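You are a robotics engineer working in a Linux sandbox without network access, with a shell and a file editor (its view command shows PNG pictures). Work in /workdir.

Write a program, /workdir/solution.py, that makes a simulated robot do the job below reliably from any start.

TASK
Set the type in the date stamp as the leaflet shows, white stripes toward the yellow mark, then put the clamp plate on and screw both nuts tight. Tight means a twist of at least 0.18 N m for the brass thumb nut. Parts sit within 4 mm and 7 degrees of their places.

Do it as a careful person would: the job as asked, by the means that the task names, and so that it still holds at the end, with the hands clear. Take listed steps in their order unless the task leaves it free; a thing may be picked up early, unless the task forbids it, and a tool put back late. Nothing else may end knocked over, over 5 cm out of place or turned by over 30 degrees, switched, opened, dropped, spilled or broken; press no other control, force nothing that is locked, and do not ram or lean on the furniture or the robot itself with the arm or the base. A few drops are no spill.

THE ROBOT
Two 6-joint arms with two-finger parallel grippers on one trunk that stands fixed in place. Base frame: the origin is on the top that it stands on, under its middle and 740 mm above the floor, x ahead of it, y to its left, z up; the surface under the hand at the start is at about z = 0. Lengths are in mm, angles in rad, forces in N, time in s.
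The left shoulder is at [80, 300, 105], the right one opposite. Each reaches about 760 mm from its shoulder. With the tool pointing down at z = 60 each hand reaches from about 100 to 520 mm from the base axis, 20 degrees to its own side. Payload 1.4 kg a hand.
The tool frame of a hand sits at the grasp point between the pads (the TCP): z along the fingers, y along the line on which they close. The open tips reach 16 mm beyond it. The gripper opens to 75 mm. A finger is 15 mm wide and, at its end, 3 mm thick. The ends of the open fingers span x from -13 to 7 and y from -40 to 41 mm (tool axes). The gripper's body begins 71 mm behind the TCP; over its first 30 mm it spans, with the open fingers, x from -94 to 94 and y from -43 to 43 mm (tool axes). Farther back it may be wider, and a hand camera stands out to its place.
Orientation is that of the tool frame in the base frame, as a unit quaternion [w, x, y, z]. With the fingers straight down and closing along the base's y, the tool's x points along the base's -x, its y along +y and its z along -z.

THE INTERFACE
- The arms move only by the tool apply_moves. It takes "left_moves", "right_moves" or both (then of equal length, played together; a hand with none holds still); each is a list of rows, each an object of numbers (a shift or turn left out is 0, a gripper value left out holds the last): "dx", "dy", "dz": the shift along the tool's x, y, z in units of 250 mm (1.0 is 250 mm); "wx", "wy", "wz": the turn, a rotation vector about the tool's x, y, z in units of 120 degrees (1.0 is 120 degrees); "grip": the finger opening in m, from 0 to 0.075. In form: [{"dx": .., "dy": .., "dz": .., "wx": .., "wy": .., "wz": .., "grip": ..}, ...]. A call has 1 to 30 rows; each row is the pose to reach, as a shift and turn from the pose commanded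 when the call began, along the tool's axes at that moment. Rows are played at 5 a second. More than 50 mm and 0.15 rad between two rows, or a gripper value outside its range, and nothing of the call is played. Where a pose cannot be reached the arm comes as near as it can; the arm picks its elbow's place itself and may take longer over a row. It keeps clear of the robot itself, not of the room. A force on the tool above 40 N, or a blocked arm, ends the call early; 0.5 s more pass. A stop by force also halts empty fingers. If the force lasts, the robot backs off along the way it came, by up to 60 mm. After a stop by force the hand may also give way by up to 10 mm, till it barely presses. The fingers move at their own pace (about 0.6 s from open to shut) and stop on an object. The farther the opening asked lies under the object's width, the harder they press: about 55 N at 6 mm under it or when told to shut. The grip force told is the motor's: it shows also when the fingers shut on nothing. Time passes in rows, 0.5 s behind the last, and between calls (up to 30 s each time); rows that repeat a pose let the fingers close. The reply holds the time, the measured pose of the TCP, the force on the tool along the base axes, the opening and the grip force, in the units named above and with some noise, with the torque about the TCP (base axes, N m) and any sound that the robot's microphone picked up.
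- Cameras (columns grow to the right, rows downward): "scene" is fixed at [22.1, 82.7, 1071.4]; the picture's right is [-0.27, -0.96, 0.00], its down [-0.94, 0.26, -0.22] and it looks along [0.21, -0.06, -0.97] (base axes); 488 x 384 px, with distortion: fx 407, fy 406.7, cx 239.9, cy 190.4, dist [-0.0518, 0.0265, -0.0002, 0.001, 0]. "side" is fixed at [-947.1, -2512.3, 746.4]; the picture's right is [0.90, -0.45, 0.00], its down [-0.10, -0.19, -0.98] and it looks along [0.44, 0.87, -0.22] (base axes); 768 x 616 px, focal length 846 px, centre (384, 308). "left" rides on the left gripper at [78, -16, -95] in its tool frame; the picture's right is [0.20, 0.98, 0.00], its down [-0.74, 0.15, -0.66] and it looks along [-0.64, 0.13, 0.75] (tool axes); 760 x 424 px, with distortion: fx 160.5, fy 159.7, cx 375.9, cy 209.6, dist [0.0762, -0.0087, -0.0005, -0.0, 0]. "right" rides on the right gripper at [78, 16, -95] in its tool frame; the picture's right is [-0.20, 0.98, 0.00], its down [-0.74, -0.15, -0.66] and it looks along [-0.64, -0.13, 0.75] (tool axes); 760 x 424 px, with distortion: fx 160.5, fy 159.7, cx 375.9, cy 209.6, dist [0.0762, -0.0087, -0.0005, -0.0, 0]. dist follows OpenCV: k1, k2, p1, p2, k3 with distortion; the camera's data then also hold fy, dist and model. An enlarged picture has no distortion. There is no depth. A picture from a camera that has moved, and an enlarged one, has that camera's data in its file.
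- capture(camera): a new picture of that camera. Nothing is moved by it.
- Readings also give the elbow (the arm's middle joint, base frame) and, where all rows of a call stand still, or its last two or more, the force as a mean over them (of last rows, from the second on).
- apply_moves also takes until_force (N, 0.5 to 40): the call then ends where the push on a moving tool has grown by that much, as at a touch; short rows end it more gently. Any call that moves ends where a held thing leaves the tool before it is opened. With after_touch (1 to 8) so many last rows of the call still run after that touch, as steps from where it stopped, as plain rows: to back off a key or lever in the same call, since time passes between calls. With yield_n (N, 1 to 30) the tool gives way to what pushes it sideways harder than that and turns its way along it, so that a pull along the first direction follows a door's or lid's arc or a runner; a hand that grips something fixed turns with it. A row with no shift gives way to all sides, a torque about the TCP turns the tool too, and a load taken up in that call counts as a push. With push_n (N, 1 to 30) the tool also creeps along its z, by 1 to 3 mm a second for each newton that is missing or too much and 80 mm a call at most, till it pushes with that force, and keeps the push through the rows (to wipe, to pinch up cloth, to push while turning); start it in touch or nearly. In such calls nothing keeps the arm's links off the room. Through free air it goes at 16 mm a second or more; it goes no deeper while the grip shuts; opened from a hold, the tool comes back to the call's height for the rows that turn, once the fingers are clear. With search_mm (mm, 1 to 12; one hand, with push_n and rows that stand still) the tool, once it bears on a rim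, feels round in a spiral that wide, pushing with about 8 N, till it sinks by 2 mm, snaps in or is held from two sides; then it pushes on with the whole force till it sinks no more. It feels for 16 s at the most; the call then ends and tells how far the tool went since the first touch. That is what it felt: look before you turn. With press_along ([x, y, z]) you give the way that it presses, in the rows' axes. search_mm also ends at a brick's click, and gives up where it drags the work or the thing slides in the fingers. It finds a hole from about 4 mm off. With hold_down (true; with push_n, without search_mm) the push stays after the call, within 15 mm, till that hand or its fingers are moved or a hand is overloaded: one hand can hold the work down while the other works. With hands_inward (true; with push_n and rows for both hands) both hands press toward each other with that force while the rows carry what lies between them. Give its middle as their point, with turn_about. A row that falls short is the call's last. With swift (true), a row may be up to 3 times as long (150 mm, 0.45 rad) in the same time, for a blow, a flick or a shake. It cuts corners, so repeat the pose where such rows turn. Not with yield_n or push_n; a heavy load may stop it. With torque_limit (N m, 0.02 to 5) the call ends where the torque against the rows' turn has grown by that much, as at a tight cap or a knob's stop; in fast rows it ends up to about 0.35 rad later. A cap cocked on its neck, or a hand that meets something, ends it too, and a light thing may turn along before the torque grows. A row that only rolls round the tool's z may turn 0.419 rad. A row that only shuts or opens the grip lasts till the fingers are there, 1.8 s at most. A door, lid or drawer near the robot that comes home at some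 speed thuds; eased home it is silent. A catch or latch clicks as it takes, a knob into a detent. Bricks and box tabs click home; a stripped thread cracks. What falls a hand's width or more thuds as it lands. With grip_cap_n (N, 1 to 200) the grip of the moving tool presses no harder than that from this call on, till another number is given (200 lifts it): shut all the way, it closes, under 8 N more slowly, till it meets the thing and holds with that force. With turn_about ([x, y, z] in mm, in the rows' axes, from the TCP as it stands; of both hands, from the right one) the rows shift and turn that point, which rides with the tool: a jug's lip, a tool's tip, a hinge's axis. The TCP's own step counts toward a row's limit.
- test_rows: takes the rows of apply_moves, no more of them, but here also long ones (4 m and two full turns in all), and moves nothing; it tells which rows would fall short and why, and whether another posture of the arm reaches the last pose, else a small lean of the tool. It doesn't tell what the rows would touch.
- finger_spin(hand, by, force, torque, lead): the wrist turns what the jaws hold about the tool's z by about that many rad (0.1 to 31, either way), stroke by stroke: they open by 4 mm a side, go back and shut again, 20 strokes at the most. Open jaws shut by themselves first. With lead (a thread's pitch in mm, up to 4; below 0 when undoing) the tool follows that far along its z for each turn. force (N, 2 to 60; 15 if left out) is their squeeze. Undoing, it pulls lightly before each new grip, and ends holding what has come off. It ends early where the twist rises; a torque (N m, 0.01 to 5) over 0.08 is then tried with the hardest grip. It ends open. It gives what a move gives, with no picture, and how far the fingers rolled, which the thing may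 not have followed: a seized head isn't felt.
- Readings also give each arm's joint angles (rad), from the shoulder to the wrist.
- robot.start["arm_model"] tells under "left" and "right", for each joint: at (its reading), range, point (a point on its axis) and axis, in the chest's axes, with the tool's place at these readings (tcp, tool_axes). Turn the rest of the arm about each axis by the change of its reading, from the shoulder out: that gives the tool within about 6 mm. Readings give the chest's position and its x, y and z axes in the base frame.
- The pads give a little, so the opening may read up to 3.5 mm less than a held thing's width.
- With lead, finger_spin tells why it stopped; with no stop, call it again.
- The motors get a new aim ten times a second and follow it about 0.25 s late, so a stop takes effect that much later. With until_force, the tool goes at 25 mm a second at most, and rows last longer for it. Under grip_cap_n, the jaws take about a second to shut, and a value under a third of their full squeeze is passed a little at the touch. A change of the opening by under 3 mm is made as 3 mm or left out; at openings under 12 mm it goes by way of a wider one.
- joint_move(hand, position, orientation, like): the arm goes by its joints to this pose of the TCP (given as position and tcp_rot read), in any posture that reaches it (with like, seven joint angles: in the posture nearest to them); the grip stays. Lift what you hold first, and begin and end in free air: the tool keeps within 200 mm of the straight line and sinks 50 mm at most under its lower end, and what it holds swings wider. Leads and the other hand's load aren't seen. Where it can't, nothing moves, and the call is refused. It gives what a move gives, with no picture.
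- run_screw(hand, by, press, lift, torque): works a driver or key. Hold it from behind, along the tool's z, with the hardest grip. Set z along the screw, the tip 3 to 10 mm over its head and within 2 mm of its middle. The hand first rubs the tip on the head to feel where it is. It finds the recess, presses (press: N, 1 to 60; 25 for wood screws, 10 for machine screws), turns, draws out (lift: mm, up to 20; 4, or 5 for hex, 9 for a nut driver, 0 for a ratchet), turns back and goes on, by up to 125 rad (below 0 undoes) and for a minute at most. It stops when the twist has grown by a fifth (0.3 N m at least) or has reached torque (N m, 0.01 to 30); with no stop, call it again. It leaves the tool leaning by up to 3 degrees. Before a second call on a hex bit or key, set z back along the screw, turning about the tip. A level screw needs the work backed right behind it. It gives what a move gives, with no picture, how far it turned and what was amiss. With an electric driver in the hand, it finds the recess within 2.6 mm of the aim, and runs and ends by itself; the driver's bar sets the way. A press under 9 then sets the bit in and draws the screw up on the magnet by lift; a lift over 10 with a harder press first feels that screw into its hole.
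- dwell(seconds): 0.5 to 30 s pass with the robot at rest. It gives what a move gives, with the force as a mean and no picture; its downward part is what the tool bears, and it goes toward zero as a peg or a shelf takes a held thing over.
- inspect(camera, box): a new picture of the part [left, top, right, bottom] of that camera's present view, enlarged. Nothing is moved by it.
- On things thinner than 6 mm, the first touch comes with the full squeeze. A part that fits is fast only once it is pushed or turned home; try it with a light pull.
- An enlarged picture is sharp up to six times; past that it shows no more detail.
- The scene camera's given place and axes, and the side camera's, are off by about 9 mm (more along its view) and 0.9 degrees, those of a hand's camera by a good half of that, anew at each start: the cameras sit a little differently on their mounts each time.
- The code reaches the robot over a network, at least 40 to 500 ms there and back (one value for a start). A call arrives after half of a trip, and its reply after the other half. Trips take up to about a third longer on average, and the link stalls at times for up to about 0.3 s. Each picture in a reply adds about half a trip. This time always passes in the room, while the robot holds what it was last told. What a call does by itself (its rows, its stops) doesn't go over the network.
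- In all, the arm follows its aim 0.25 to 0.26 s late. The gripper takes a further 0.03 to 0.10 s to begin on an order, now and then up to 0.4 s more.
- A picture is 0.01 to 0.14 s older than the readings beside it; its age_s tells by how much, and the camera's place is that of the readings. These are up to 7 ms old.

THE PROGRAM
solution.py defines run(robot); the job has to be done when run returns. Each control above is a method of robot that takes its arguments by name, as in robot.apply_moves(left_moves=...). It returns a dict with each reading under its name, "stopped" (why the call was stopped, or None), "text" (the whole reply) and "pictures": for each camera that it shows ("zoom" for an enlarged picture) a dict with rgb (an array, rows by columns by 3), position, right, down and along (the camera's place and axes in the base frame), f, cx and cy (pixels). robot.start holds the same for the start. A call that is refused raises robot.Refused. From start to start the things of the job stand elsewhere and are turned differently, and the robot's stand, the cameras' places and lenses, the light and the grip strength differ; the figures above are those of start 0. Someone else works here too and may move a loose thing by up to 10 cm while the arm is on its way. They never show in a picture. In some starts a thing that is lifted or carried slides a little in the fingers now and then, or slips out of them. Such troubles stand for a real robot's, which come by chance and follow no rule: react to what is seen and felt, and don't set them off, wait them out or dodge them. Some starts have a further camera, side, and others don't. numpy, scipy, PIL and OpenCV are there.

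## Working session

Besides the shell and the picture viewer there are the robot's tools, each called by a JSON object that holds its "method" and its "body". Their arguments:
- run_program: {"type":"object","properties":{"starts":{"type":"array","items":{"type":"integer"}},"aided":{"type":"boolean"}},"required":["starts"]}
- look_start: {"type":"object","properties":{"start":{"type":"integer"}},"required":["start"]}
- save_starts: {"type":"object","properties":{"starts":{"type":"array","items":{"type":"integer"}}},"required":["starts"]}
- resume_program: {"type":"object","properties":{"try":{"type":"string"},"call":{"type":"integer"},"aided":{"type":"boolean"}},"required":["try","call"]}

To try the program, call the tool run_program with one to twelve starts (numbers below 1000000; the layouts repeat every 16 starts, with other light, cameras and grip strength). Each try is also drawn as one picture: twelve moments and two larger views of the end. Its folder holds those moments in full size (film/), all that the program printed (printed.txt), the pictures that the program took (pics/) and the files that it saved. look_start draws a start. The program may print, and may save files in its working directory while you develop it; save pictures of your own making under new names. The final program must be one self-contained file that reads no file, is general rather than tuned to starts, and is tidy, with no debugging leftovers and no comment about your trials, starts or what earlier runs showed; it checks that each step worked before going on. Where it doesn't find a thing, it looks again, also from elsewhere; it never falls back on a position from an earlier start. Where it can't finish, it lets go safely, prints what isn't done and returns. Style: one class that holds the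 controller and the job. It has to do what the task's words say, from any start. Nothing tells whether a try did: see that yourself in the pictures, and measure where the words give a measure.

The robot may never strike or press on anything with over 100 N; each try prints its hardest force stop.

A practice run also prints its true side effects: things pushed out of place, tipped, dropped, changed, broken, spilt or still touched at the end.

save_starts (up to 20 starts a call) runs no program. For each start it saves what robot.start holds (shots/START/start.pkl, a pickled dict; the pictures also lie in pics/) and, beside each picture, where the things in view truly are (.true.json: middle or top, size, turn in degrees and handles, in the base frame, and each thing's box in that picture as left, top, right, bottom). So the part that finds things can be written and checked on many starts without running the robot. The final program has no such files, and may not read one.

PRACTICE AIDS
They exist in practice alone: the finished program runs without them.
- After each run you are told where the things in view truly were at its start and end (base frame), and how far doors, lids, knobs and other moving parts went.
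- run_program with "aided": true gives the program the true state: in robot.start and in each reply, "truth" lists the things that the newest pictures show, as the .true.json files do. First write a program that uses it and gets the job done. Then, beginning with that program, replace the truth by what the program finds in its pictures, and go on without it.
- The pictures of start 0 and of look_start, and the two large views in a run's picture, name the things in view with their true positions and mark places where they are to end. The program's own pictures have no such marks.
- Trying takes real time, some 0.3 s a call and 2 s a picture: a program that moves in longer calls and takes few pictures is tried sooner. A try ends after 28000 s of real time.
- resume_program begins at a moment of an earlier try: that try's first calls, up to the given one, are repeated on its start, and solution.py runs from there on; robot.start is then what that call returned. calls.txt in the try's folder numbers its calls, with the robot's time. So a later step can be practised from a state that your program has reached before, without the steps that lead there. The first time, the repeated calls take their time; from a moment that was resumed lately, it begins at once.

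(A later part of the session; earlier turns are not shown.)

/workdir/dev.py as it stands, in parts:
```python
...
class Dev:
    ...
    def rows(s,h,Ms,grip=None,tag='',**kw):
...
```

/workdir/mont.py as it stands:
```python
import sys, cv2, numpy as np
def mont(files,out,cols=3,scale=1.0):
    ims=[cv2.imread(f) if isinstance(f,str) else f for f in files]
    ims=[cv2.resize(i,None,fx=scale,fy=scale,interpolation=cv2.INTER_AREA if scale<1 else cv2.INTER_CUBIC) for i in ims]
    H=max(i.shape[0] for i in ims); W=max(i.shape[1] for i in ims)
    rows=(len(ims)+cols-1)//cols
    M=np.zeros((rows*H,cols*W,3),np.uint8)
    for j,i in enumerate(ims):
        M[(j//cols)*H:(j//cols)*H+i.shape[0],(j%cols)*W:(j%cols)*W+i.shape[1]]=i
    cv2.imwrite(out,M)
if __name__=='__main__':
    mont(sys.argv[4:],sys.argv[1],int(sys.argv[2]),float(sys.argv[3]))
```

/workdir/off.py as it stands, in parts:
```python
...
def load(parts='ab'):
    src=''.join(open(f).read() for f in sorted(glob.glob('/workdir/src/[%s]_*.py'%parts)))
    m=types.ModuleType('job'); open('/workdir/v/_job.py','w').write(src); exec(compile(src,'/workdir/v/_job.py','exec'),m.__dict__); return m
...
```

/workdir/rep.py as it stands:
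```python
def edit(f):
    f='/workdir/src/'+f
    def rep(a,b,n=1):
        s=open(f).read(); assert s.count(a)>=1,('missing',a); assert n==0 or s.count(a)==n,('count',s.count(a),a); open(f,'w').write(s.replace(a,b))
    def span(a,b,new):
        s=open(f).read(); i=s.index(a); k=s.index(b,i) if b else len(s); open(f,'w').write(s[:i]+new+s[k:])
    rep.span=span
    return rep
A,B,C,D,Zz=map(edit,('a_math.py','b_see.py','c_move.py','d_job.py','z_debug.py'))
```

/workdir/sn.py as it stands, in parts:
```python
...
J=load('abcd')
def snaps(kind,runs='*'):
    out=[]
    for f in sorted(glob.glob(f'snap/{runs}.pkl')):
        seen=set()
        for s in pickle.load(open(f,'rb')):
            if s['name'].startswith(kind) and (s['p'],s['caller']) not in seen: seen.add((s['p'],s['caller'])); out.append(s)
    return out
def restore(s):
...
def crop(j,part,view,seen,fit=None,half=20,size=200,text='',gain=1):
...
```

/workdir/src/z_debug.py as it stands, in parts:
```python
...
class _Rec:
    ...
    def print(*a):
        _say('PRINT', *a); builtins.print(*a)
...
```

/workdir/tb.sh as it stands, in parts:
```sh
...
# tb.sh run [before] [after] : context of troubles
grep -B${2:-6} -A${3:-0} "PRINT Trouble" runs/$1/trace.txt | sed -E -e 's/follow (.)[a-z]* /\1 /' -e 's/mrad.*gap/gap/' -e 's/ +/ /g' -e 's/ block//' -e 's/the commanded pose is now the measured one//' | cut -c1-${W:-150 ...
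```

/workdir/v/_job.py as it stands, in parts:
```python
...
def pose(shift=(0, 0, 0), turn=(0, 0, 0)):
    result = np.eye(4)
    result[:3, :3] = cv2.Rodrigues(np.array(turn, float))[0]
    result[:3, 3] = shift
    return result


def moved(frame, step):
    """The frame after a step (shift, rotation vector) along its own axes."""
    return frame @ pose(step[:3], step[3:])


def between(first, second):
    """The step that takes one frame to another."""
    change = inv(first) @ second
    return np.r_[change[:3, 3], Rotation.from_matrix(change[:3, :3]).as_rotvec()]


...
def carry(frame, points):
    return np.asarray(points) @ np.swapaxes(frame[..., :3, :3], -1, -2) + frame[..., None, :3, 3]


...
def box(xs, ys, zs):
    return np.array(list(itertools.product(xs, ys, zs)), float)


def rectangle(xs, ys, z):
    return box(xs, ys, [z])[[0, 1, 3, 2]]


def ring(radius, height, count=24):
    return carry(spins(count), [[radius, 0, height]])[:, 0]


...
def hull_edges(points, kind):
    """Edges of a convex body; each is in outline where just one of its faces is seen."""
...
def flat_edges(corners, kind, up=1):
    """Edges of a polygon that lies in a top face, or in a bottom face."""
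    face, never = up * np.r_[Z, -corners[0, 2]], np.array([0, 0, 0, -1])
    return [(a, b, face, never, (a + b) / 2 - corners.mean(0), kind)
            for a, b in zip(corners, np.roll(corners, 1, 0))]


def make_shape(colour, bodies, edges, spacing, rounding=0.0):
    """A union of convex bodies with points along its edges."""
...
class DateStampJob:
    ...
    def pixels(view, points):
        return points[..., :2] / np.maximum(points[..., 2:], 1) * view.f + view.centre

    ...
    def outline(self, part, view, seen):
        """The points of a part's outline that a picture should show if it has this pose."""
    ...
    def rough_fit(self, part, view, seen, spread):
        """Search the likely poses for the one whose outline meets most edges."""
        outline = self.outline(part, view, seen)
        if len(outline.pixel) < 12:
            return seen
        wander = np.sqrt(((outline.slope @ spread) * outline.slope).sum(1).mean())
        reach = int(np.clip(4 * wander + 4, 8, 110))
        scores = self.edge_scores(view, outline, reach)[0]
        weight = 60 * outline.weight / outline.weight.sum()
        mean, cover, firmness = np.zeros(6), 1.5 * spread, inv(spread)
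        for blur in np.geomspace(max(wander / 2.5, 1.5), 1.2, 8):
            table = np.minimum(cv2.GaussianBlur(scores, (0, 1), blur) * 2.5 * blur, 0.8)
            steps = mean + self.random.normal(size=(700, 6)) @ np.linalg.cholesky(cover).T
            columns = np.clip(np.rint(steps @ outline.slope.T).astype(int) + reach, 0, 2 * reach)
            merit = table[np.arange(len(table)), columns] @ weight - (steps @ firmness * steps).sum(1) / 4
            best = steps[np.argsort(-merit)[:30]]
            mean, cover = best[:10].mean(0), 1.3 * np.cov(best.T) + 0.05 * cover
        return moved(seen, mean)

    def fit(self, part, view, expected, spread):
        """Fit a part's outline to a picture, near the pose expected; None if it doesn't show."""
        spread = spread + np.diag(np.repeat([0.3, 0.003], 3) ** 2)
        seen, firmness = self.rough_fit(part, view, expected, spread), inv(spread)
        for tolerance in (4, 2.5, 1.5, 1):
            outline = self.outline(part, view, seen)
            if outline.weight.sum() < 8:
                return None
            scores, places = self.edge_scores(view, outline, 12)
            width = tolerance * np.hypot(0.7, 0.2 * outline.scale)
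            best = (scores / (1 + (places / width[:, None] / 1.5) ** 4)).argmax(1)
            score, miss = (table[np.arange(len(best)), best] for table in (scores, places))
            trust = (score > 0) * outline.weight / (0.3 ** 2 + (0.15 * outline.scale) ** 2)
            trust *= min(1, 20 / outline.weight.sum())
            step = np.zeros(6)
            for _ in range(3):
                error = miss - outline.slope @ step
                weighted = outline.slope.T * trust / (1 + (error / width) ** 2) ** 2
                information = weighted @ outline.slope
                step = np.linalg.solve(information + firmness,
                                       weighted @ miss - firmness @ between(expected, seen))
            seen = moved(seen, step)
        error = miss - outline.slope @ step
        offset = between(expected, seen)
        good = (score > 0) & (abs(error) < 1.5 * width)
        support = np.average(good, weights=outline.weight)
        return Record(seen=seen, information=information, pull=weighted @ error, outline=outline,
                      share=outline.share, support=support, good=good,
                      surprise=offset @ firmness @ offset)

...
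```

View /workdir/v/m.png

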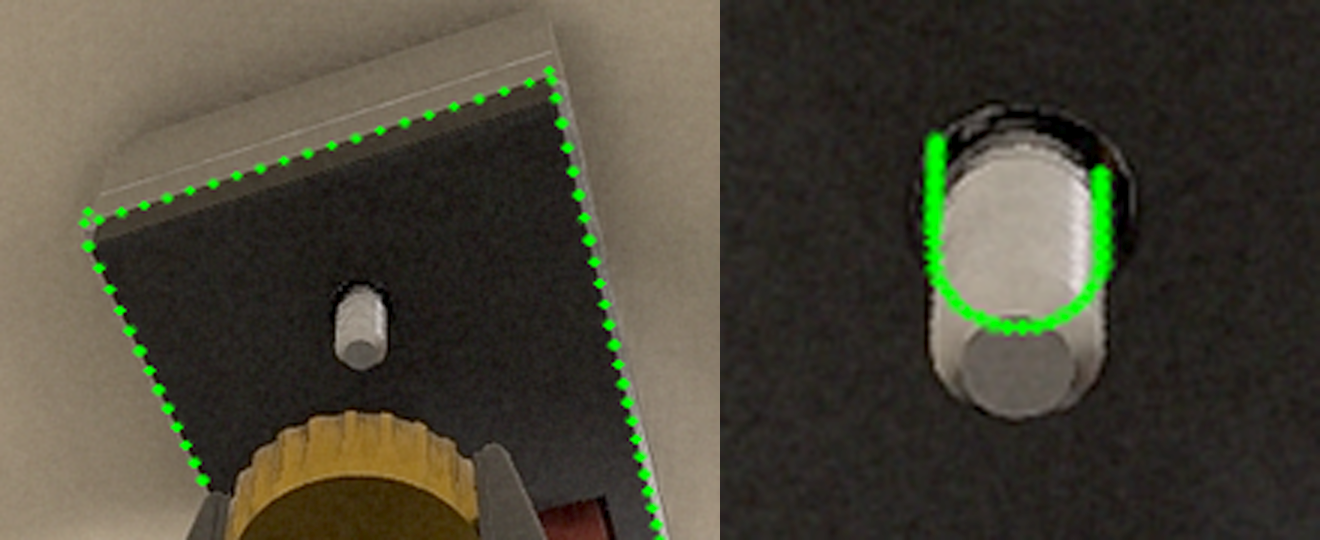

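```bash
cd /workdir; cat replay.py sn.py t28.py t29.py; ls -la snap
```

```text
# python3 replay.py RUN : replays a run from its clamp-plate checkpoint and snapshots all fits -> snap/RUN.pkl
import sys,glob,pickle,cv2,copy,os,importlib.util,numpy as np
def pics(run):
    fs=sorted(glob.glob('runs/'+run+'/pics/*_zoom.png'),key=lambda f:int(f.split('/')[-1].split('_')[0]))
    log=pickle.load(open('runs/'+run+'/log.pkl','rb'))[0]; n=sum(e[0]=='inspect' for e in log)
    return log,(fs[len(fs)-n:] if len(fs)>n else fs)
class Done(BaseException): pass
class Fake:
    class Refused(Exception): pass
    def __init__(s,log,fs,n): s.log,s.fs,s.n=log,fs,n; s.p=sum(e[0]=='inspect' for e in log[:n])
    def __getattr__(s,name):
        def f(**kw):
            if s.n>=len(s.log): raise Done
            nm,k,r=s.log[s.n]; s.n+=1
            if nm!=name or (nm=='inspect' and k!=kw): print('diverged',s.n,nm,name,k if nm=='inspect' else '',kw if nm=='inspect' else ''); raise Done
            if 'refused' in r: raise s.Refused(r['refused'])
            if nm=='inspect':
                r=dict(r,pictures={'zoom':dict(r['pictures']['zoom'],rgb=cv2.imread(s.fs[s.p])[...,::-1])}); s.p+=1
            return r
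        return f
if __name__=='__main__':
  for run in sys.argv[1:]:
    sp=importlib.util.spec_from_file_location('S','runs/'+run+'/solution.py'); S=importlib.util.module_from_spec(sp); sp.loader.exec_module(S)
    log,fs=pics(run)
    n=[int(l.split('call ')[1].split()[0]) for l in open('runs/'+run+'/trace.txt') if 'INSTALL clamp plate' in l][0]
    j=S.DateStampJob.__new__(S.DateStampJob); vars(j).update(pickle.load(open(f'runs/{run}/ck_{n}.pkl','rb'))); j.robot=R=Fake(log,fs,n)
    out=[]; fit=S.DateStampJob.fit
    def f(self,part,view,expected,spread):
        r=fit(self,part,view,expected,spread)
        if part.name.startswith(('nut','stud','clamp')):
            st={k:v for k,v in vars(self).items() if k not in('robot','lenses')}
            v={k:x for k,x in vars(view).items() if k!='rgb'}
            out.append(dict(run=run,p=R.p,file=fs[R.p-1],name=part.name,held=part.parent in self.arms,on=part.parent is self.holder,blob=pickle.dumps((st,part,v)),expected=expected,spread=spread,seen=r and r.seen,support=r and r.support,caller=sys._getframe(1).f_code.co_name))
        return r
    S.DateStampJob.fit=f; S.print=lambda *a:None
    try:
        for p in (j.plate,*j.nuts): j.install(p)
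    except (Done,RuntimeError,LookupError) as e: print('end',repr(e))
    os.makedirs('snap',exist_ok=True); pickle.dump(out,open(f'snap/{run}.pkl','wb')); print(run,len(out),R.n,len(log))
from off import *
from mont import mont
J=load('abcd')
def snaps(kind,runs='*'):
    out=[]
    for f in sorted(glob.glob(f'snap/{runs}.pkl')):
        seen=set()
        for s in pickle.load(open(f,'rb')):
            if s['name'].startswith(kind) and (s['p'],s['caller']) not in seen: seen.add((s['p'],s['caller'])); out.append(s)
    return out
def restore(s):
    st,part,v=pickle.loads(s['blob']); j=J.DateStampJob.__new__(J.DateStampJob); vars(j).update(st)
    j.mast=j.body=[(J.solid(p),14) for p in J.MAST]
    for p in j.parts:
        if 'nut' in p.name: p.shape=NUT
        if 'plate' in p.name: p.shape=PLATE[p.parent is j.holder]
    if part.name=='stud': part.shape=STUD
    view=J.Record(**v); view.rgb=cv2.GaussianBlur(cv2.imread(s['file'])[...,::-1].astype(np.float32),(0,0),0.7)
    return j,part,view
NUT,STUD,PLATE=J.nut_shape(),J.stud_shape(),[J.plate_shape(),J.plate_shape(True)]
def crop(j,part,view,seen,fit=None,half=20,size=200,text='',gain=1):
    c=J.carry(seen,[part.shape.centre])[0]; px=j.pixels(view,c); k=size/2/(half*view.f/c[2])
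    M=np.array([[k,0,size/2-k*px[0]],[0,k,size/2-k*px[1]]]); im=cv2.warpAffine(np.clip(view.rgb*gain,0,255).astype(np.uint8)[...,::-1],M,(size,size),flags=cv2.INTER_LINEAR)
    if fit is not None:
        good=getattr(fit,'good',np.ones(len(fit.outline.pixel),bool))
        for p,g in zip(fit.outline.pixel,good):
            q=M@np.r_[p,1]; cv2.circle(im,(int(q[0]*16),int(q[1]*16)),14,(0,255,0) if g else (255,0,255),-1,cv2.LINE_AA,4)
    cv2.putText(im,text,(2,12),0,0.42,(255,255,255),1); return im
from sn import *
import sys
kind=sys.argv[1]; rows=[]
for s in snaps(kind):
    if s['seen'] is None or s['caller']!='track' or (kind=='clamp' and not s['on']): continue
    j,part,view=restore(s); f=j.fit(part,view,s['expected'],s['spread'])
    if f is None: print('none',s['run'],s['p']); continue
    if kind=='stud': im=crop(j,part,view,f.seen@J.pose((0,0,20))@J.pose((0,0,-20)),f,text='%s p%d %.2f'%(s['run'][-2:],s['p'],f.support),size=240,half=10)
    else:
        im=np.clip(view.rgb*1.3,0,255).astype(np.uint8)[...,::-1].copy()
        for p,g in zip(f.outline.pixel,f.good): cv2.circle(im,(int(p[0]),int(p[1])),2,(0,255,0) if g else (255,0,255),-1)
        cv2.putText(im,'%s p%d %.2f (%.2f)'%(s['run'][-2:],s['p'],f.support,s['support']),(5,22),0,.8,(255,255,255),2)
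    rows.append((f.support,s['run'],im,s['support']))
print(len(rows),np.percentile([r[0] for r in rows],[0,5,25,50]),np.percentile([r[3] for r in rows],[0,5,25,50]))
rows.sort(key=lambda r:r[0]); ims=[];n={}
for r in rows:
    n[r[1]]=n.get(r[1],0)+1
    if n[r[1]]<=2: ims.append(r[2])
mont(ims[:12],'v/m.png',6) if kind=='stud' else mont(ims[:6],'v/m.png',3,0.62)
from sn import *
import sn
S=[s for s in snaps('clamp') if s['seen'] is not None and s['caller']=='track' and s['on']]
def shape(kinds):
    spans=[((-122,-66),(-29,29)),((66,122),(-29,29)),((-122,122),(-29,-22.75)),((-122,122),(22.75,29)),((-122,122),(-7.25,7.25))]
    bodies=[J.box(*np.array([xs,ys,(0,8)])+(1,-1)) for xs,ys in spans]; edges=[]
    if 'dark' in kinds: edges+=[e for e in J.hull_edges(np.vstack(bodies),'dark') if max(e[0][2],e[1][2])>2]
    if 'low' in kinds: edges+=[e for e in J.hull_edges(np.vstack(bodies),'dark')]
    for k in ('face','crease','bore'):
        if k in kinds: edges+=J.flat_edges(J.rectangle((-121,121),(-28,28),7),k)
    return J.make_shape('dark',bodies,edges,3,1.0)
R=[restore(s) for s in S]
for kinds in ('dark crease','face','bore','dark face'):
    sh=shape(kinds); sup=[];neg=[];ds=[]
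    for s,(j,part,view) in zip(S,R):
        part.shape=sh; f=j.fit(part,view,s['expected'],s['spread']); sup.append(f.support if f else 0)
        d=J.between(s['seen'],f.seen) if f else np.zeros(6); ds.append(np.abs(d[:3]))
        if len(sup)%3==0:
            f=j.fit(part,view,s['expected']@J.pose((25,18,0)),s['spread']); neg.append(f.support if f and f.surprise<30 else 0)
    print(kinds,np.percentile(sup,[0,2,5,25,50]),'neg',np.percentile(neg,[50,90,100]),'diff',np.percentile(ds,[50,95],axis=0).ravel(),[(S[k]['run'][-2:],S[k]['p']) for k in np.argsort(sup)[:5]],flush=True)
total 659668
drwxr-xr-x  2 agent agent     4096 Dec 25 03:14 .
drwxr-xr-x 11 agent agent     4096 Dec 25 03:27 ..
-rw-r--r--  1 agent agent 53981246 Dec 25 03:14 027_start49.pkl
-rw-r--r--  1 agent agent 55109632 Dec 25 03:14 027_start51.pkl
-rw-r--r--  1 agent agent 43211275 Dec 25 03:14 027_start61.pkl
-rw-r--r--  1 agent agent 49606639 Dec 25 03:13 032_start64.pkl
-rw-r--r--  1 agent agent 47834627 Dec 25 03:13 032_start66.pkl
-rw-r--r--  1 agent agent 87967788 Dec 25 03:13 032_start68.pkl
-rw-r--r--  1 agent agent 59383055 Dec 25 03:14 032_start69.pkl
-rw-r--r--  1 agent agent 68481569 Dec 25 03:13 032_start70.pkl
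-rw-r--r--  1 agent agent 87149153 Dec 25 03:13 032_start72.pkl
-rw-r--r--  1 agent agent 69548403 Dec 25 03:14 032_start73.pkl
-rw-r--r--  1 agent agent 53157208 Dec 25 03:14 032_start76.pkl
```

```bash
cd /workdir; df -h . | tail -1; (python3 replay.py 033_start84 033_start88 033_start90 033_start91 & python3 replay.py 033_start92 033_start94 033_start95 033_start87; wait) 2>&1 | tail -20
cat > t31.py <<'EOF'
from sn import *
import sn
def stud(disc=1.9,sides=True):
    body=np.vstack([J.ring(3,38,12),J.ring(3,47-1.1,12),J.ring(disc,47,12)])
    e=J.hull_edges(body,'steel')+J.flat_edges(J.ring(disc,47,12),'bore')
    return J.make_shape('steel',[body],e,0.5)
sh=stud(); rows=[]
for s in snaps('stud'):
    j,part,view=restore(s); part.shape=sh
    sp=s['spread']+np.diag([2.5,2.5,0,0,0,0])**2
    f=j.fit(part,view,s['expected'],sp)
    if f is None: print('none',s['run'],s['p']); continue
    d=J.between(s['expected'],f.seen); d=d[:3]+np.cross(d[3:],[0,0,45])
    im=crop(j,part,view,f.seen,f,text='%s p%d %.2f %.1f %.1f'%(s['run'][-2:],s['p'],f.support,*d[:2]),size=170,half=8)
    rows.append((f.support,s['run'],im,s['support'] or 0,np.linalg.norm(d[:2])))
print(len(rows),np.percentile([r[0] for r in rows],[0,5,25,50]),np.percentile([r[3] for r in rows],[0,5,25,50]),np.percentile([r[4] for r in rows],[25,50,75,90,100]))
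ims=[];n={}
for r in sorted(rows,key=lambda r:r[0]):
    n[r[1]]=n.get(r[1],0)+1
    if n[r[1]]<=2: ims.append(r[2])
mont(ims[:32],'v/m.png',8)
EOF
python3 t31.py
```

```text
/dev/vda        252G  6.6G   75G   9% /
033_start84 56 516 518
033_start88 104 844 845
033_start90 55 522 523
033_start91 55 567 569
end RuntimeError("the nut 1 isn't in its place")
033_start92 43 421 428
033_start94 65 665 666
033_start95 64 571 573
end RuntimeError("the nut 1 isn't in its place")
033_start87 122 617 619
none 032_start66 147
none 032_start68 167
none 032_start72 230
none 032_start73 167
none 032_start73 170
none 032_start73 173
none 032_start73 176
none 032_start73 179
none 032_start73 182
none 032_start73 185
none 032_start73 188
none 032_start73 191
86 [0.44 0.64 0.8  0.88] [0.   0.14 0.87 0.97] [0.53 0.92 1.32 1.98 3.81]
```

View /workdir/v/m.png

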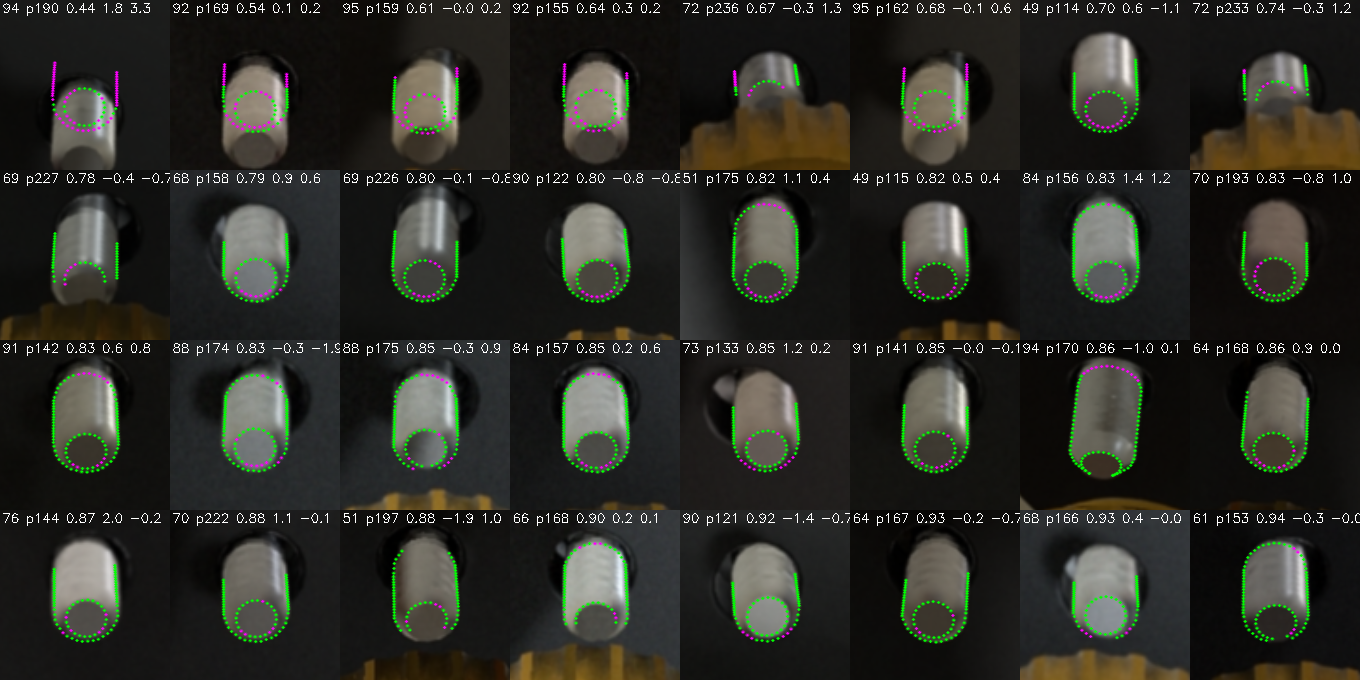

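```bash
cd /workdir; cat > t32.py <<'EOF'
from sn import *
import sn
def stud(kind='bore',disc=1.9,base=38):
    body=np.vstack([J.ring(3,base,12),J.ring(3,47-1.1,12),J.ring(disc,47,12)])
    e=J.hull_edges(body,'steel')+(J.flat_edges(J.ring(disc,47,12),kind) if kind else [])
    return J.make_shape('steel',[body],e,0.5)
S=[s for s in snaps('stud')]; R=[restore(s) for s in S]
def tip(f): return J.carry(f.seen,[[0,0,47]])[0]
# reference: best of many starts
sh=stud(); ref=[]
for s,(j,part,view) in zip(S,R):
    part.shape=sh; fs=[j.fit(part,view,s['expected']@J.pose((x,y,0)),s['spread']+np.diag([.7,.7,0,0,0,0])**2) for x in(-4,-2,0,2,4) for y in(-4,-2,0,2,4)]
    fs=[f for f in fs if f is not None and f.share>0.4]; ref.append(max(fs,key=lambda f:f.support*f.share**.3) if fs else None)
print('ref',np.percentile([f.support for f in ref if f],[0,5,25,50]))
pickle.dump({(s['run'],s['p']):f and (f.seen,f.support) for s,f in zip(S,ref)},open('v/studref.pkl','wb'))
for name,sh in dict(bore=stud(),face=stud('face'),none=stud(None),face39=stud('face',base=39),none39=stud(None,base=39)).items():
  for loose in (1,2.5):
    out=[]
    for s,(j,part,view),r in zip(S,R,ref):
        if r is None or r.support<0.75: continue
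        part.shape=sh
        for shift in ((0,0),(3,0),(-3,0),(0,3),(0,-3)):
            f=j.fit(part,view,r.seen@J.pose((*shift,0)),s['spread']+np.diag([loose,loose,0,0,0,0])**2)
            if f is not None: out.append((np.linalg.norm(j.pixels(view,tip(f))-j.pixels(view,tip(r)))*tip(r)[2]/view.f,f.support))
    out=np.array(out); bad=out[:,0]>0.8
    print(name,loose,len(out),'wrong',bad.mean().round(3),'sup right',np.percentile(out[~bad,1],[0,5,25,50]),'sup wrong',np.percentile(out[bad,1],[50,90,100]) if bad.any() else '',flush=True)
EOF
python3 t32.py
```

```text
ref [0.65 0.71 0.88 0.92]
bore 1 408 wrong 0.125 sup right [0.68 0.79 0.86 0.91] sup wrong [0.64 0.75 1.  ]
bore 2.5 406 wrong 0.126 sup right [0.54 0.79 0.86 0.9 ] sup wrong [0.65 0.81 1.  ]
face 1 405 wrong 0.052 sup right [0.62 0.81 0.87 0.91] sup wrong [0.61 0.8  1.  ]
face 2.5 405 wrong 0.054 sup right [0.66 0.8  0.87 0.9 ] sup wrong [0.61 0.78 1.  ]
none 1 402 wrong 0.045 sup right [0.69 0.88 0.96 1.  ] sup wrong [0.6 1.  1. ]
none 2.5 402 wrong 0.052 sup right [0.72 0.88 0.97 1.  ] sup wrong [0.56 1.   1.  ]
face39 1 409 wrong 0.042 sup right [0.61 0.7  0.77 0.8 ] sup wrong [0.8  0.86 0.95]
face39 2.5 409 wrong 0.044 sup right [0.52 0.71 0.76 0.81] sup wrong [0.8  0.87 0.95]
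none39 1 405 wrong 0.119 sup right [0.57 0.76 0.79 0.85] sup wrong [0.86 0.97 1.  ]
none39 2.5 404 wrong 0.139 sup right [0.73 0.75 0.79 0.85] sup wrong [0.88 0.97 1.  ]
```

```bash
cd /workdir; cat > e3.py <<'EOF'
from rep import *
B.span('''        mean, cover, firmness = np.zeros(6), 1.5 * spread, inv(spread)''','''    def fit(self''','''        firmness, results = inv(spread), []
        for first_blur in np.maximum(wander / np.array([2.5, 8]), 1.5):
            mean, cover = np.zeros(6), 1.5 * spread
            for blur in np.geomspace(first_blur, 1.2, 8):
                table = np.minimum(cv2.GaussianBlur(scores, (0, 1), blur) * 2.5 * blur, 0.8)
                steps = mean + self.random.normal(size=(700, 6)) @ np.linalg.cholesky(cover).T
                columns = np.clip(np.rint(steps @ outline.slope.T).astype(int) + reach, 0, 2 * reach)
                merit = table[np.arange(len(table)), columns] @ weight - (steps @ firmness * steps).sum(1) / 4
                best = steps[np.argsort(-merit)[:30]]
                mean, cover = best[:10].mean(0), 1.3 * np.cov(best.T) + 0.05 * cover
            results.append((merit.max(), mean))
        return moved(seen, max(results, key=lambda result: result[0])[1])

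''')
EOF
python3 e3.py; cat > t33.py <<'EOF'
from sn import *
import sn
def stud(kind='bore',disc=1.9,base=38):
    body=np.vstack([J.ring(3,base,12),J.ring(3,47-1.1,12),J.ring(disc,47,12)])
    e=J.hull_edges(body,'steel')+(J.flat_edges(J.ring(disc,47,12),kind) if kind else [])
    return J.make_shape('steel',[body],e,0.5)
ref=pickle.load(open('v/studref.pkl','rb'))
S=[s for s in snaps('stud') if ref[s['run'],s['p']] and ref[s['run'],s['p']][1]>0.75]; R=[restore(s) for s in S]
def tip(M): return J.carry(M,[[0,0,47]])[0]
for name,sh in dict(face=stud('face'),none=stud(None)).items():
  for loose in (1,2.5):
    out=[]; who=[]
    for s,(j,part,view) in zip(S,R):
        r=ref[s['run'],s['p']][0]; part.shape=sh
        for shift in ((0,0),(3,0),(-3,0),(0,3),(0,-3)):
            f=j.fit(part,view,r@J.pose((*shift,0)),s['spread']+np.diag([loose,loose,0,0,0,0])**2)
            if f is not None:
                out.append((np.linalg.norm(j.pixels(view,tip(f.seen))-j.pixels(view,tip(r)))*tip(r)[2]/view.f,f.support))
                if out[-1][0]>0.8: who.append('%s/%d:%.1f,%.2f,%.2f'%(s['run'][-2:],s['p'],*out[-1],f.share))
    out=np.array(out); bad=out[:,0]>0.8
    print(name,loose,len(out),'wrong',bad.mean().round(3),'sup right',np.percentile(out[~bad,1],[0,5,25,50]),*who,flush=True)
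EOF
python3 t33.py
```

```text
face 1 407 wrong 0.059 sup right [0.63 0.81 0.87 0.91] 49/115:3.1,0.60,0.76 61/152:3.2,0.63,0.76 64/189:1.7,0.61,0.53 68/163:1.1,0.70,0.46 68/163:3.1,1.00,0.32 68/166:1.0,0.48,0.87 68/166:3.5,0.45,0.43 68/167:2.4,0.93,0.19 68/167:2.3,0.54,0.71 68/167:2.5,0.93,0.19 72/233:0.8,0.76,0.33 72/233:3.0,0.50,0.48 72/233:0.8,0.80,0.32 72/233:1.6,0.48,0.55 72/233:2.2,0.95,0.18 90/122:2.6,0.36,0.69 90/142:2.0,0.55,0.75 91/162:3.3,0.70,0.75 91/163:3.2,0.66,0.75 92/155:3.1,0.56,0.73 92/162:2.6,0.50,0.74 94/170:2.1,0.88,0.77 95/158:3.5,0.73,0.76 95/162:3.3,0.62,0.76
face 2.5 407 wrong 0.059 sup right [0.64 0.8  0.87 0.9 ] 49/115:3.1,0.60,0.76 51/197:1.9,0.68,0.16 64/189:1.4,0.63,0.56 68/163:1.1,0.69,0.47 68/163:3.1,1.00,0.32 68/166:1.4,0.55,0.83 68/166:4.7,0.56,0.75 68/166:3.5,0.52,0.31 68/167:2.4,0.93,0.19 68/167:2.5,0.93,0.19 72/233:0.8,0.77,0.32 72/233:1.7,0.51,0.55 72/233:0.8,0.79,0.32 73/133:3.4,0.49,0.75 90/122:2.6,0.38,0.70 90/142:3.1,0.52,0.74 90/142:5.4,0.43,0.74 91/162:3.3,0.67,0.76 91/163:3.2,0.70,0.75 92/155:3.2,0.56,0.73 92/162:2.5,0.50,0.74 94/169:2.3,0.86,0.79 94/170:2.1,0.89,0.77 94/170:2.1,0.87,0.76
none 1 403 wrong 0.04 sup right [0.61 0.88 0.96 1.  ] 49/115:3.1,0.62,0.65 64/189:1.3,0.72,0.67 68/163:2.5,1.00,0.29 68/163:0.8,0.56,0.59 68/163:0.9,0.56,0.59 68/163:3.1,1.00,0.27 68/167:1.2,1.00,0.25 68/167:2.1,1.00,0.31 69/227:1.0,1.00,0.35 72/233:3.3,0.40,0.43 72/233:3.3,0.33,0.62 91/163:3.4,0.58,0.64 92/149:1.2,1.00,0.30 94/170:2.1,0.89,0.70 94/170:2.1,0.91,0.69 94/170:2.0,0.88,0.67
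none 2.5 405 wrong 0.04 sup right [0.72 0.88 0.97 1.  ] 64/189:1.4,0.76,0.63 68/163:2.8,1.00,0.28 68/163:0.8,0.56,0.59 68/163:0.8,0.55,0.57 68/163:0.8,0.56,0.59 68/163:3.1,1.00,0.27 68/167:1.1,1.00,0.22 68/167:1.3,0.91,0.28 68/167:1.6,1.00,0.24 72/233:3.0,0.33,0.54 72/233:3.4,0.32,0.63 91/163:3.4,0.59,0.64 92/159:2.2,0.57,0.63 92/162:2.9,0.56,0.61 94/170:2.1,0.89,0.70 94/170:2.1,0.89,0.70
```

```bash
cd /workdir; cat > e3.py <<'EOF'
from rep import *
B.span('''        firmness, results = inv(spread), []''','''    def fit(self''','''        mean, cover, firmness = np.zeros(6), 1.5 * spread, inv(spread)
        for blur in np.geomspace(max(wander / 2.5, 1.5), 1.2, 8):
            table = np.minimum(cv2.GaussianBlur(scores, (0, 1), blur) * 2.5 * blur, 0.8)
            steps = mean + self.random.normal(size=(700, 6)) @ np.linalg.cholesky(cover).T
            columns = np.clip(np.rint(steps @ outline.slope.T).astype(int) + reach, 0, 2 * reach)
            merit = table[np.arange(len(table)), columns] @ weight - (steps @ firmness * steps).sum(1) / 4
            best = steps[np.argsort(-merit)[:30]]
            mean, cover = best[:10].mean(0), 1.3 * np.cov(best.T) + 0.05 * cover
        return moved(seen, mean)

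''')
EOF
python3 e3.py; cat > t34.py <<'EOF'
from sn import *
import sn
ref=pickle.load(open('v/studref.pkl','rb'))
S=[s for s in snaps('clamp') if s['seen'] is not None and s['caller']=='track' and s['on']]
def shape(kinds):
    spans=[((-122,-66),(-29,29)),((66,122),(-29,29)),((-122,122),(-29,-22.75)),((-122,122),(22.75,29)),((-122,122),(-7.25,7.25))]
    bodies=[J.box(*np.array([xs,ys,(0,8)])+(1,-1)) for xs,ys in spans]; edges=[]
    H=J.hull_edges(np.vstack(bodies),'dark')
    if 'dark' in kinds: edges+=[e for e in H if max(e[0][2],e[1][2])>2]
    if 'ends' in kinds: edges+=[e for e in H if max(e[0][2],e[1][2])<2 and e[0][0]==e[1][0]]
    if 'low' in kinds: edges+=H
    for k in ('face','bore'):
        if k in kinds: edges+=J.flat_edges(J.rectangle((-121,121),(-28,28),7),k)
    return J.make_shape('dark',bodies,edges,3,1.0)
R=[restore(s) for s in S]
for kinds in ('dark face','dark ends face','low face','low','dark ends'):
    sh=shape(kinds); sup=[]; err=[]; who=[]
    for s,(j,part,view) in zip(S,R):
        part.shape=sh; f=j.fit(part,view,s['expected'],s['spread']); sup.append(f.support if f else 0)
        r=ref.get((s['run'],s['p']+2))
        if r and r[1]>0.75:
            t=J.carry(r[0],[[0,0,47]])[0]
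            for shift in (0,3,-3):
                f=j.fit(part,view,s['expected']@J.pose((shift,0,0)),s['spread']+np.diag([1.5,1.5,0,0,0,0])**2)
                if f is None: continue
                o=J.inv(f.seen); e=o[:3,3]; p=J.carry(o,[t])[0]; q=e+(p-e)*(17-e[2])/(p[2]-e[2]); err.append((abs(q[0])-104.5,q[1]))
                if np.hypot(*err[-1])>2.4: who.append('%s/%d:%.1f,%.1f,%.2f'%(s['run'][-2:],s['p'],*err[-1],f.support))
    err=np.array(err)
    print(kinds,'| sup',np.percentile(sup,[0,2,5,25,50]),'n',len(err),'x',np.percentile(err[:,0],[0,5,25,50,75,95,100]),'y',np.percentile(abs(err[:,1]),[50,95,100]),len(who),*who[:12],flush=True)
EOF
python3 t34.py
```

```text
dark face | sup [0.64 0.8  0.83 0.96 0.99] n 132 x [-7.07 -3.85 -2.02 -1.05 -0.35  0.39  1.19] y [0.63 1.65 2.61] 34 61/150:-2.7,1.0,0.98 61/150:-2.7,1.0,0.98 72/231:1.2,-2.4,1.00 72/231:1.2,-2.4,1.00 72/231:-0.3,-2.4,0.98 76/142:-2.5,0.2,0.99 76/142:-2.5,0.2,0.99 88/172:-0.1,-2.6,0.81 91/160:-4.0,-0.0,0.96 92/139:-3.7,0.4,0.98 92/139:-3.8,0.4,0.98 92/142:-3.8,0.4,0.99
dark ends face | sup [0.64 0.76 0.82 0.92 0.98] n 132 x [-3.88 -1.83 -1.43 -0.87 -0.36  0.41  1.95] y [0.62 1.65 2.66] 5 72/231:1.6,-2.4,1.00 72/231:2.0,-2.4,0.88 72/231:1.2,-2.4,0.87 88/172:-0.1,-2.7,0.83 92/150:-3.9,0.4,0.90
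low face | sup [0.51 0.59 0.65 0.76 0.9 ] n 132 x [-2.12 -1.8  -1.49 -0.84 -0.38  0.5   1.88] y [0.66 1.9  2.72] 9 51/173:-1.6,1.9,0.82 51/173:-1.6,1.9,0.83 72/231:1.8,-2.4,0.92 72/231:1.9,-2.4,0.92 72/231:1.1,-2.4,0.91 76/163:-0.8,-2.7,0.50 76/163:-0.7,-2.6,0.49 76/163:-0.8,-2.6,0.53 90/119:-1.5,-1.9,0.77
low | sup [0.54 0.62 0.67 0.89 0.98] n 132 x [-2.29 -1.8  -1.59 -0.9  -0.19  0.51  1.89] y [0.71 2.19 2.61] 10 51/173:-1.7,2.1,0.84 51/173:-1.7,2.1,0.84 51/173:-1.8,2.2,0.84 72/231:1.9,-2.6,1.00 72/231:1.9,-2.6,1.00 72/231:1.9,-2.6,1.00 76/163:-0.7,-2.5,0.76 76/163:-0.8,-2.6,0.77 84/154:-1.0,2.2,0.82 90/119:-1.6,-1.9,0.83
dark ends | sup [0.45 0.74 0.79 0.97 1.  ] n 132 x [-2.25 -1.71 -1.53 -0.8  -0.43  0.46  1.97] y [0.61 1.34 2.52] 3 72/231:2.0,-2.5,1.00 72/231:1.9,-2.5,1.00 72/231:2.0,-2.5,1.00
```

```bash
cd /workdir; grep -c "> drag" runs/*/trace.txt | grep -v ":0"; for r in $(grep -l "> drag" runs/0[23]*/trace.txt | grep -v 87); do echo $r; grep -A14 "> drag" $r | grep "drag\|follow\|identify" | sed -E -e 's/mrad.*gap/gap/' -e 's/ +/ /g' | cut -c1-130 | head -12; done; grep -B1 "^#" d3.txt | grep -A1 "Not done" | cut -c1-250; grep -o "DRAG:[lr][0-9]* \[[^]]*\] [a-z0-9]*" d3.txt | awk '{print $NF}' | sort | uniq -c
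```

```text
runs/026_start35/trace.txt:1
runs/027_start51/trace.txt:1
runs/027_start55/trace.txt:2
runs/032_start70/trace.txt:1
runs/033_start87/trace.txt:20
runs/033_start88/trace.txt:1
runs/026_start35/trace.txt
 66 p47 55.8 > drag red day block
 67 p47 60.4 follow right [ 270.7 -267.2 180.9] err [-0.7 0.8 1.3] gap 17.9 F [0.0, 0.0, -2.8] M 0.09
 68 p47 63.2 follow left [135.4 51.4 147.1] err [-1.1 -1.2 1.5] gap 0.0 F [0.9, 2.3, -1.3] M -0.09
 75 p53 67.6 follow left [273.3 304.2 180.7] err [-0.5 4.2 1.1] gap 0.0 F [2.3, -1.6, 2.6] M 0.01
runs/027_start51/trace.txt
 288 p116 296.5 > drag blue year block
 289 p116 301.1 follow right [ 262.5 -237.6 179.9] err [-1.8 -0.8 0.4] gap 40.0 F [2.8, 1.3, 3.4] M 0.07
 290 p116 303.7 follow left [669.4 50.1 83.2] err [ 2.2 -4.1 7.2] gap 0.0 F [-12.3, 6.3, -3.0] M 0.03
 291 p117 303.7 identify blue [687. 43. 12.] blue year block [677.8 49.7 0. -0.3 -0.5 145.7] 3.0
 292 p117 305.6 follow left [666.6 54.4 47.8] err [-1. 0.7 -2.3] gap 0.0 F [7.1, -4.1, 0.0] M -0.09
 296 p117 309.1 follow left [670.3 52.2 43.9] err [ 2.7 -1.5 2.9] gap 0.0 F [0.9, -1.2, 0.9] M 0.03
 297 p117 313.1 follow left [612.4 108.7 37.7] err [ 1.3 -1.5 -3.3] gap 0.0 F [6.1, -3.7, 0.4] M 0.12
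 298 p117 314.6 follow left [614. 108.4 80.7] err [ 1.6 -0.3 -2. ] gap 0.0 F [0.3, -0.8, -3.4] M 0.08
runs/027_start55/trace.txt
 232 p126 223.6 > drag red word block
 233 p126 228.8 follow right [ 642.6 -162.2 70.1] err [-0.5 0.7 -3.8] gap 0.0 F [2.0, 0.3, -0.2] M 0.06
 234 p127 228.8 identify red [ 656. -171. 12.] None None None
 235 p127 230.4 follow right [ 642.7 -162.9 50.5] err [-0.1 0.4 2.7] gap 0.0 F [0.0, 1.1, 2.3] M 0.01
 237 p127 232.6 follow right [ 645.6 -162.9 46.2] err [2.8 0.4 7.4] gap 0.0 F [1.2, 0.7, 1.9] M 0.01
 238 p127 235.2 follow right [ 596.5 -163.1 35.3] err [-1.3 0.1 -3.6] gap 0.0 F [3.8, 0.9, -0.2] M 0.07
 239 p127 236.5 follow right [ 595.6 -162.9 78.5] err [-0.8 0.2 -1.7] gap 0.0 F [0.3, 0.4, -2.4] M 0.03
 241 p129 236.5 identify red [ 654. -165. 12.] red word block [ 653. -164. -0. -0. 0. 150.9] 0
 244 p130 242.6 > drag red word block
 245 p130 246.8 follow right [ 640.8 -163.5 78.8] err [0.2 0. 4.7] gap 0.0 F [-10.6, -3.1, -1.8] M -0.04
 246 p131 246.8 identify red [ 652. -161. 12.] red word block [ 653.2 -164.3 -0.1 0.1 0. 150.8] 2.0
 247 p131 248.8 follow right [ 639.6 -164.7 50.7] err [-1.1 -1.3 2.5] gap 0.0 F [-2.2, -1.2, 1.4] M -0.02
runs/032_start70/trace.txt
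 133 p80 103.9 > drag red year block
 134 p80 107.0 follow right [ 312. -260.3 382.4] err [ 3.1 2.1 -2.4] gap 19.6 F [-0.5, 1.9, -4.1] M -0.06
 136 p80 113.8 follow left [ 273.8 -194.4 80.7] err [-2.2 -1. 1.4] gap 0.0 F [-0.9, 1.3, 2.2] M 0.06
 137 p81 113.8 identify red [ 281. -205. 12.] red year block [ 280.8 -199.2 0.5 -0.4 -0.3 -2.3] 2.0
 138 p81 115.7 follow left [ 276.2 -193.4 55.2] err [0.3 0.2 1.7] gap 0.0 F [-1.4, 0.4, 1.0] M 0.07
 139 p81 117.1 follow left [ 278.4 -197.8 51.9] err [ 2.5 -4.1 7.5] gap 0.0 F [-1.5, 2.3, 3.3] M 0.05
 140 p81 121.1 follow left [ 207.7 -169.1 53.1] err [ 5.7 -6.1 8.7] gap 0.0 F [1.4, -5.3, 3.0] M -0.07
 141 p81 122.5 follow left [ 208.7 -169.1 97.6] err [ 1. -0. -0.6] gap 0.0 F [1.1, 1.3, -3.4] M -0.04
runs/033_start88/trace.txt
 385 p154 400.3 > drag clamp plate
 386 p154 403.1 follow right [ 272.2 -268.1 180.3] err [ 0.8 -0.1 0.7] gap 26.0 F [3.6, 2.8, 3.0] M -0.09
 387 p154 407.3 follow left [448.4 68.7 60.8] err [-0.2 -1.5 5. ] gap 0.0 F [-8.4, 6.6, -2.9] M 0.0
 389 p155 409.2 follow left [448.8 69.1 33. ] err [ 0.3 -1.1 3.1] gap 0.0 F [0.3, 0.2, 1.0] M 0.06
 391 p155 411.4 follow left [449.6 68.4 25.5] err [ 1. -1.8 4.6] gap 0.0 F [1.4, -1.7, 3.3] M 0.04
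 392 p155 415.5 follow left [424.5 139.3 23.8] err [ 6.5 -4.8 2.9] gap 0.0 F [3.6, -4.3, 0.1] M 0.03
 393 p155 416.9 follow left [425.4 140.1 68.7] err [ 0.9 0.7 -0.1] gap 0.0 F [0.1, 0.1, -1.5] M 0.0
Not done: blue year block, blue word block, clamp plate, nut 1, nut 2.
# 19 3 sim 266 cpu 22 holder [364.  87.] 88.0 9 redday:l0 redmon:r11 redmon:l0 redyea:r24 redyea:l0 redwor:r34 redwor:l0 blueda:l0 bluemo:l11
--
Not done: blue year block, blue word block, clamp plate, nut 1, nut 2.
# 35 3 sim 262 cpu 16 holder [366.  83.] 87.0 9 redday:l0 redmon:r42 redmon:l0 redyea:r24 redyea:l0 redwor:r34 redwor:l0 blueda:l11 bluemo:l11
      6 blueda
     13 blueye
      4 clampp
      7 nut1
```

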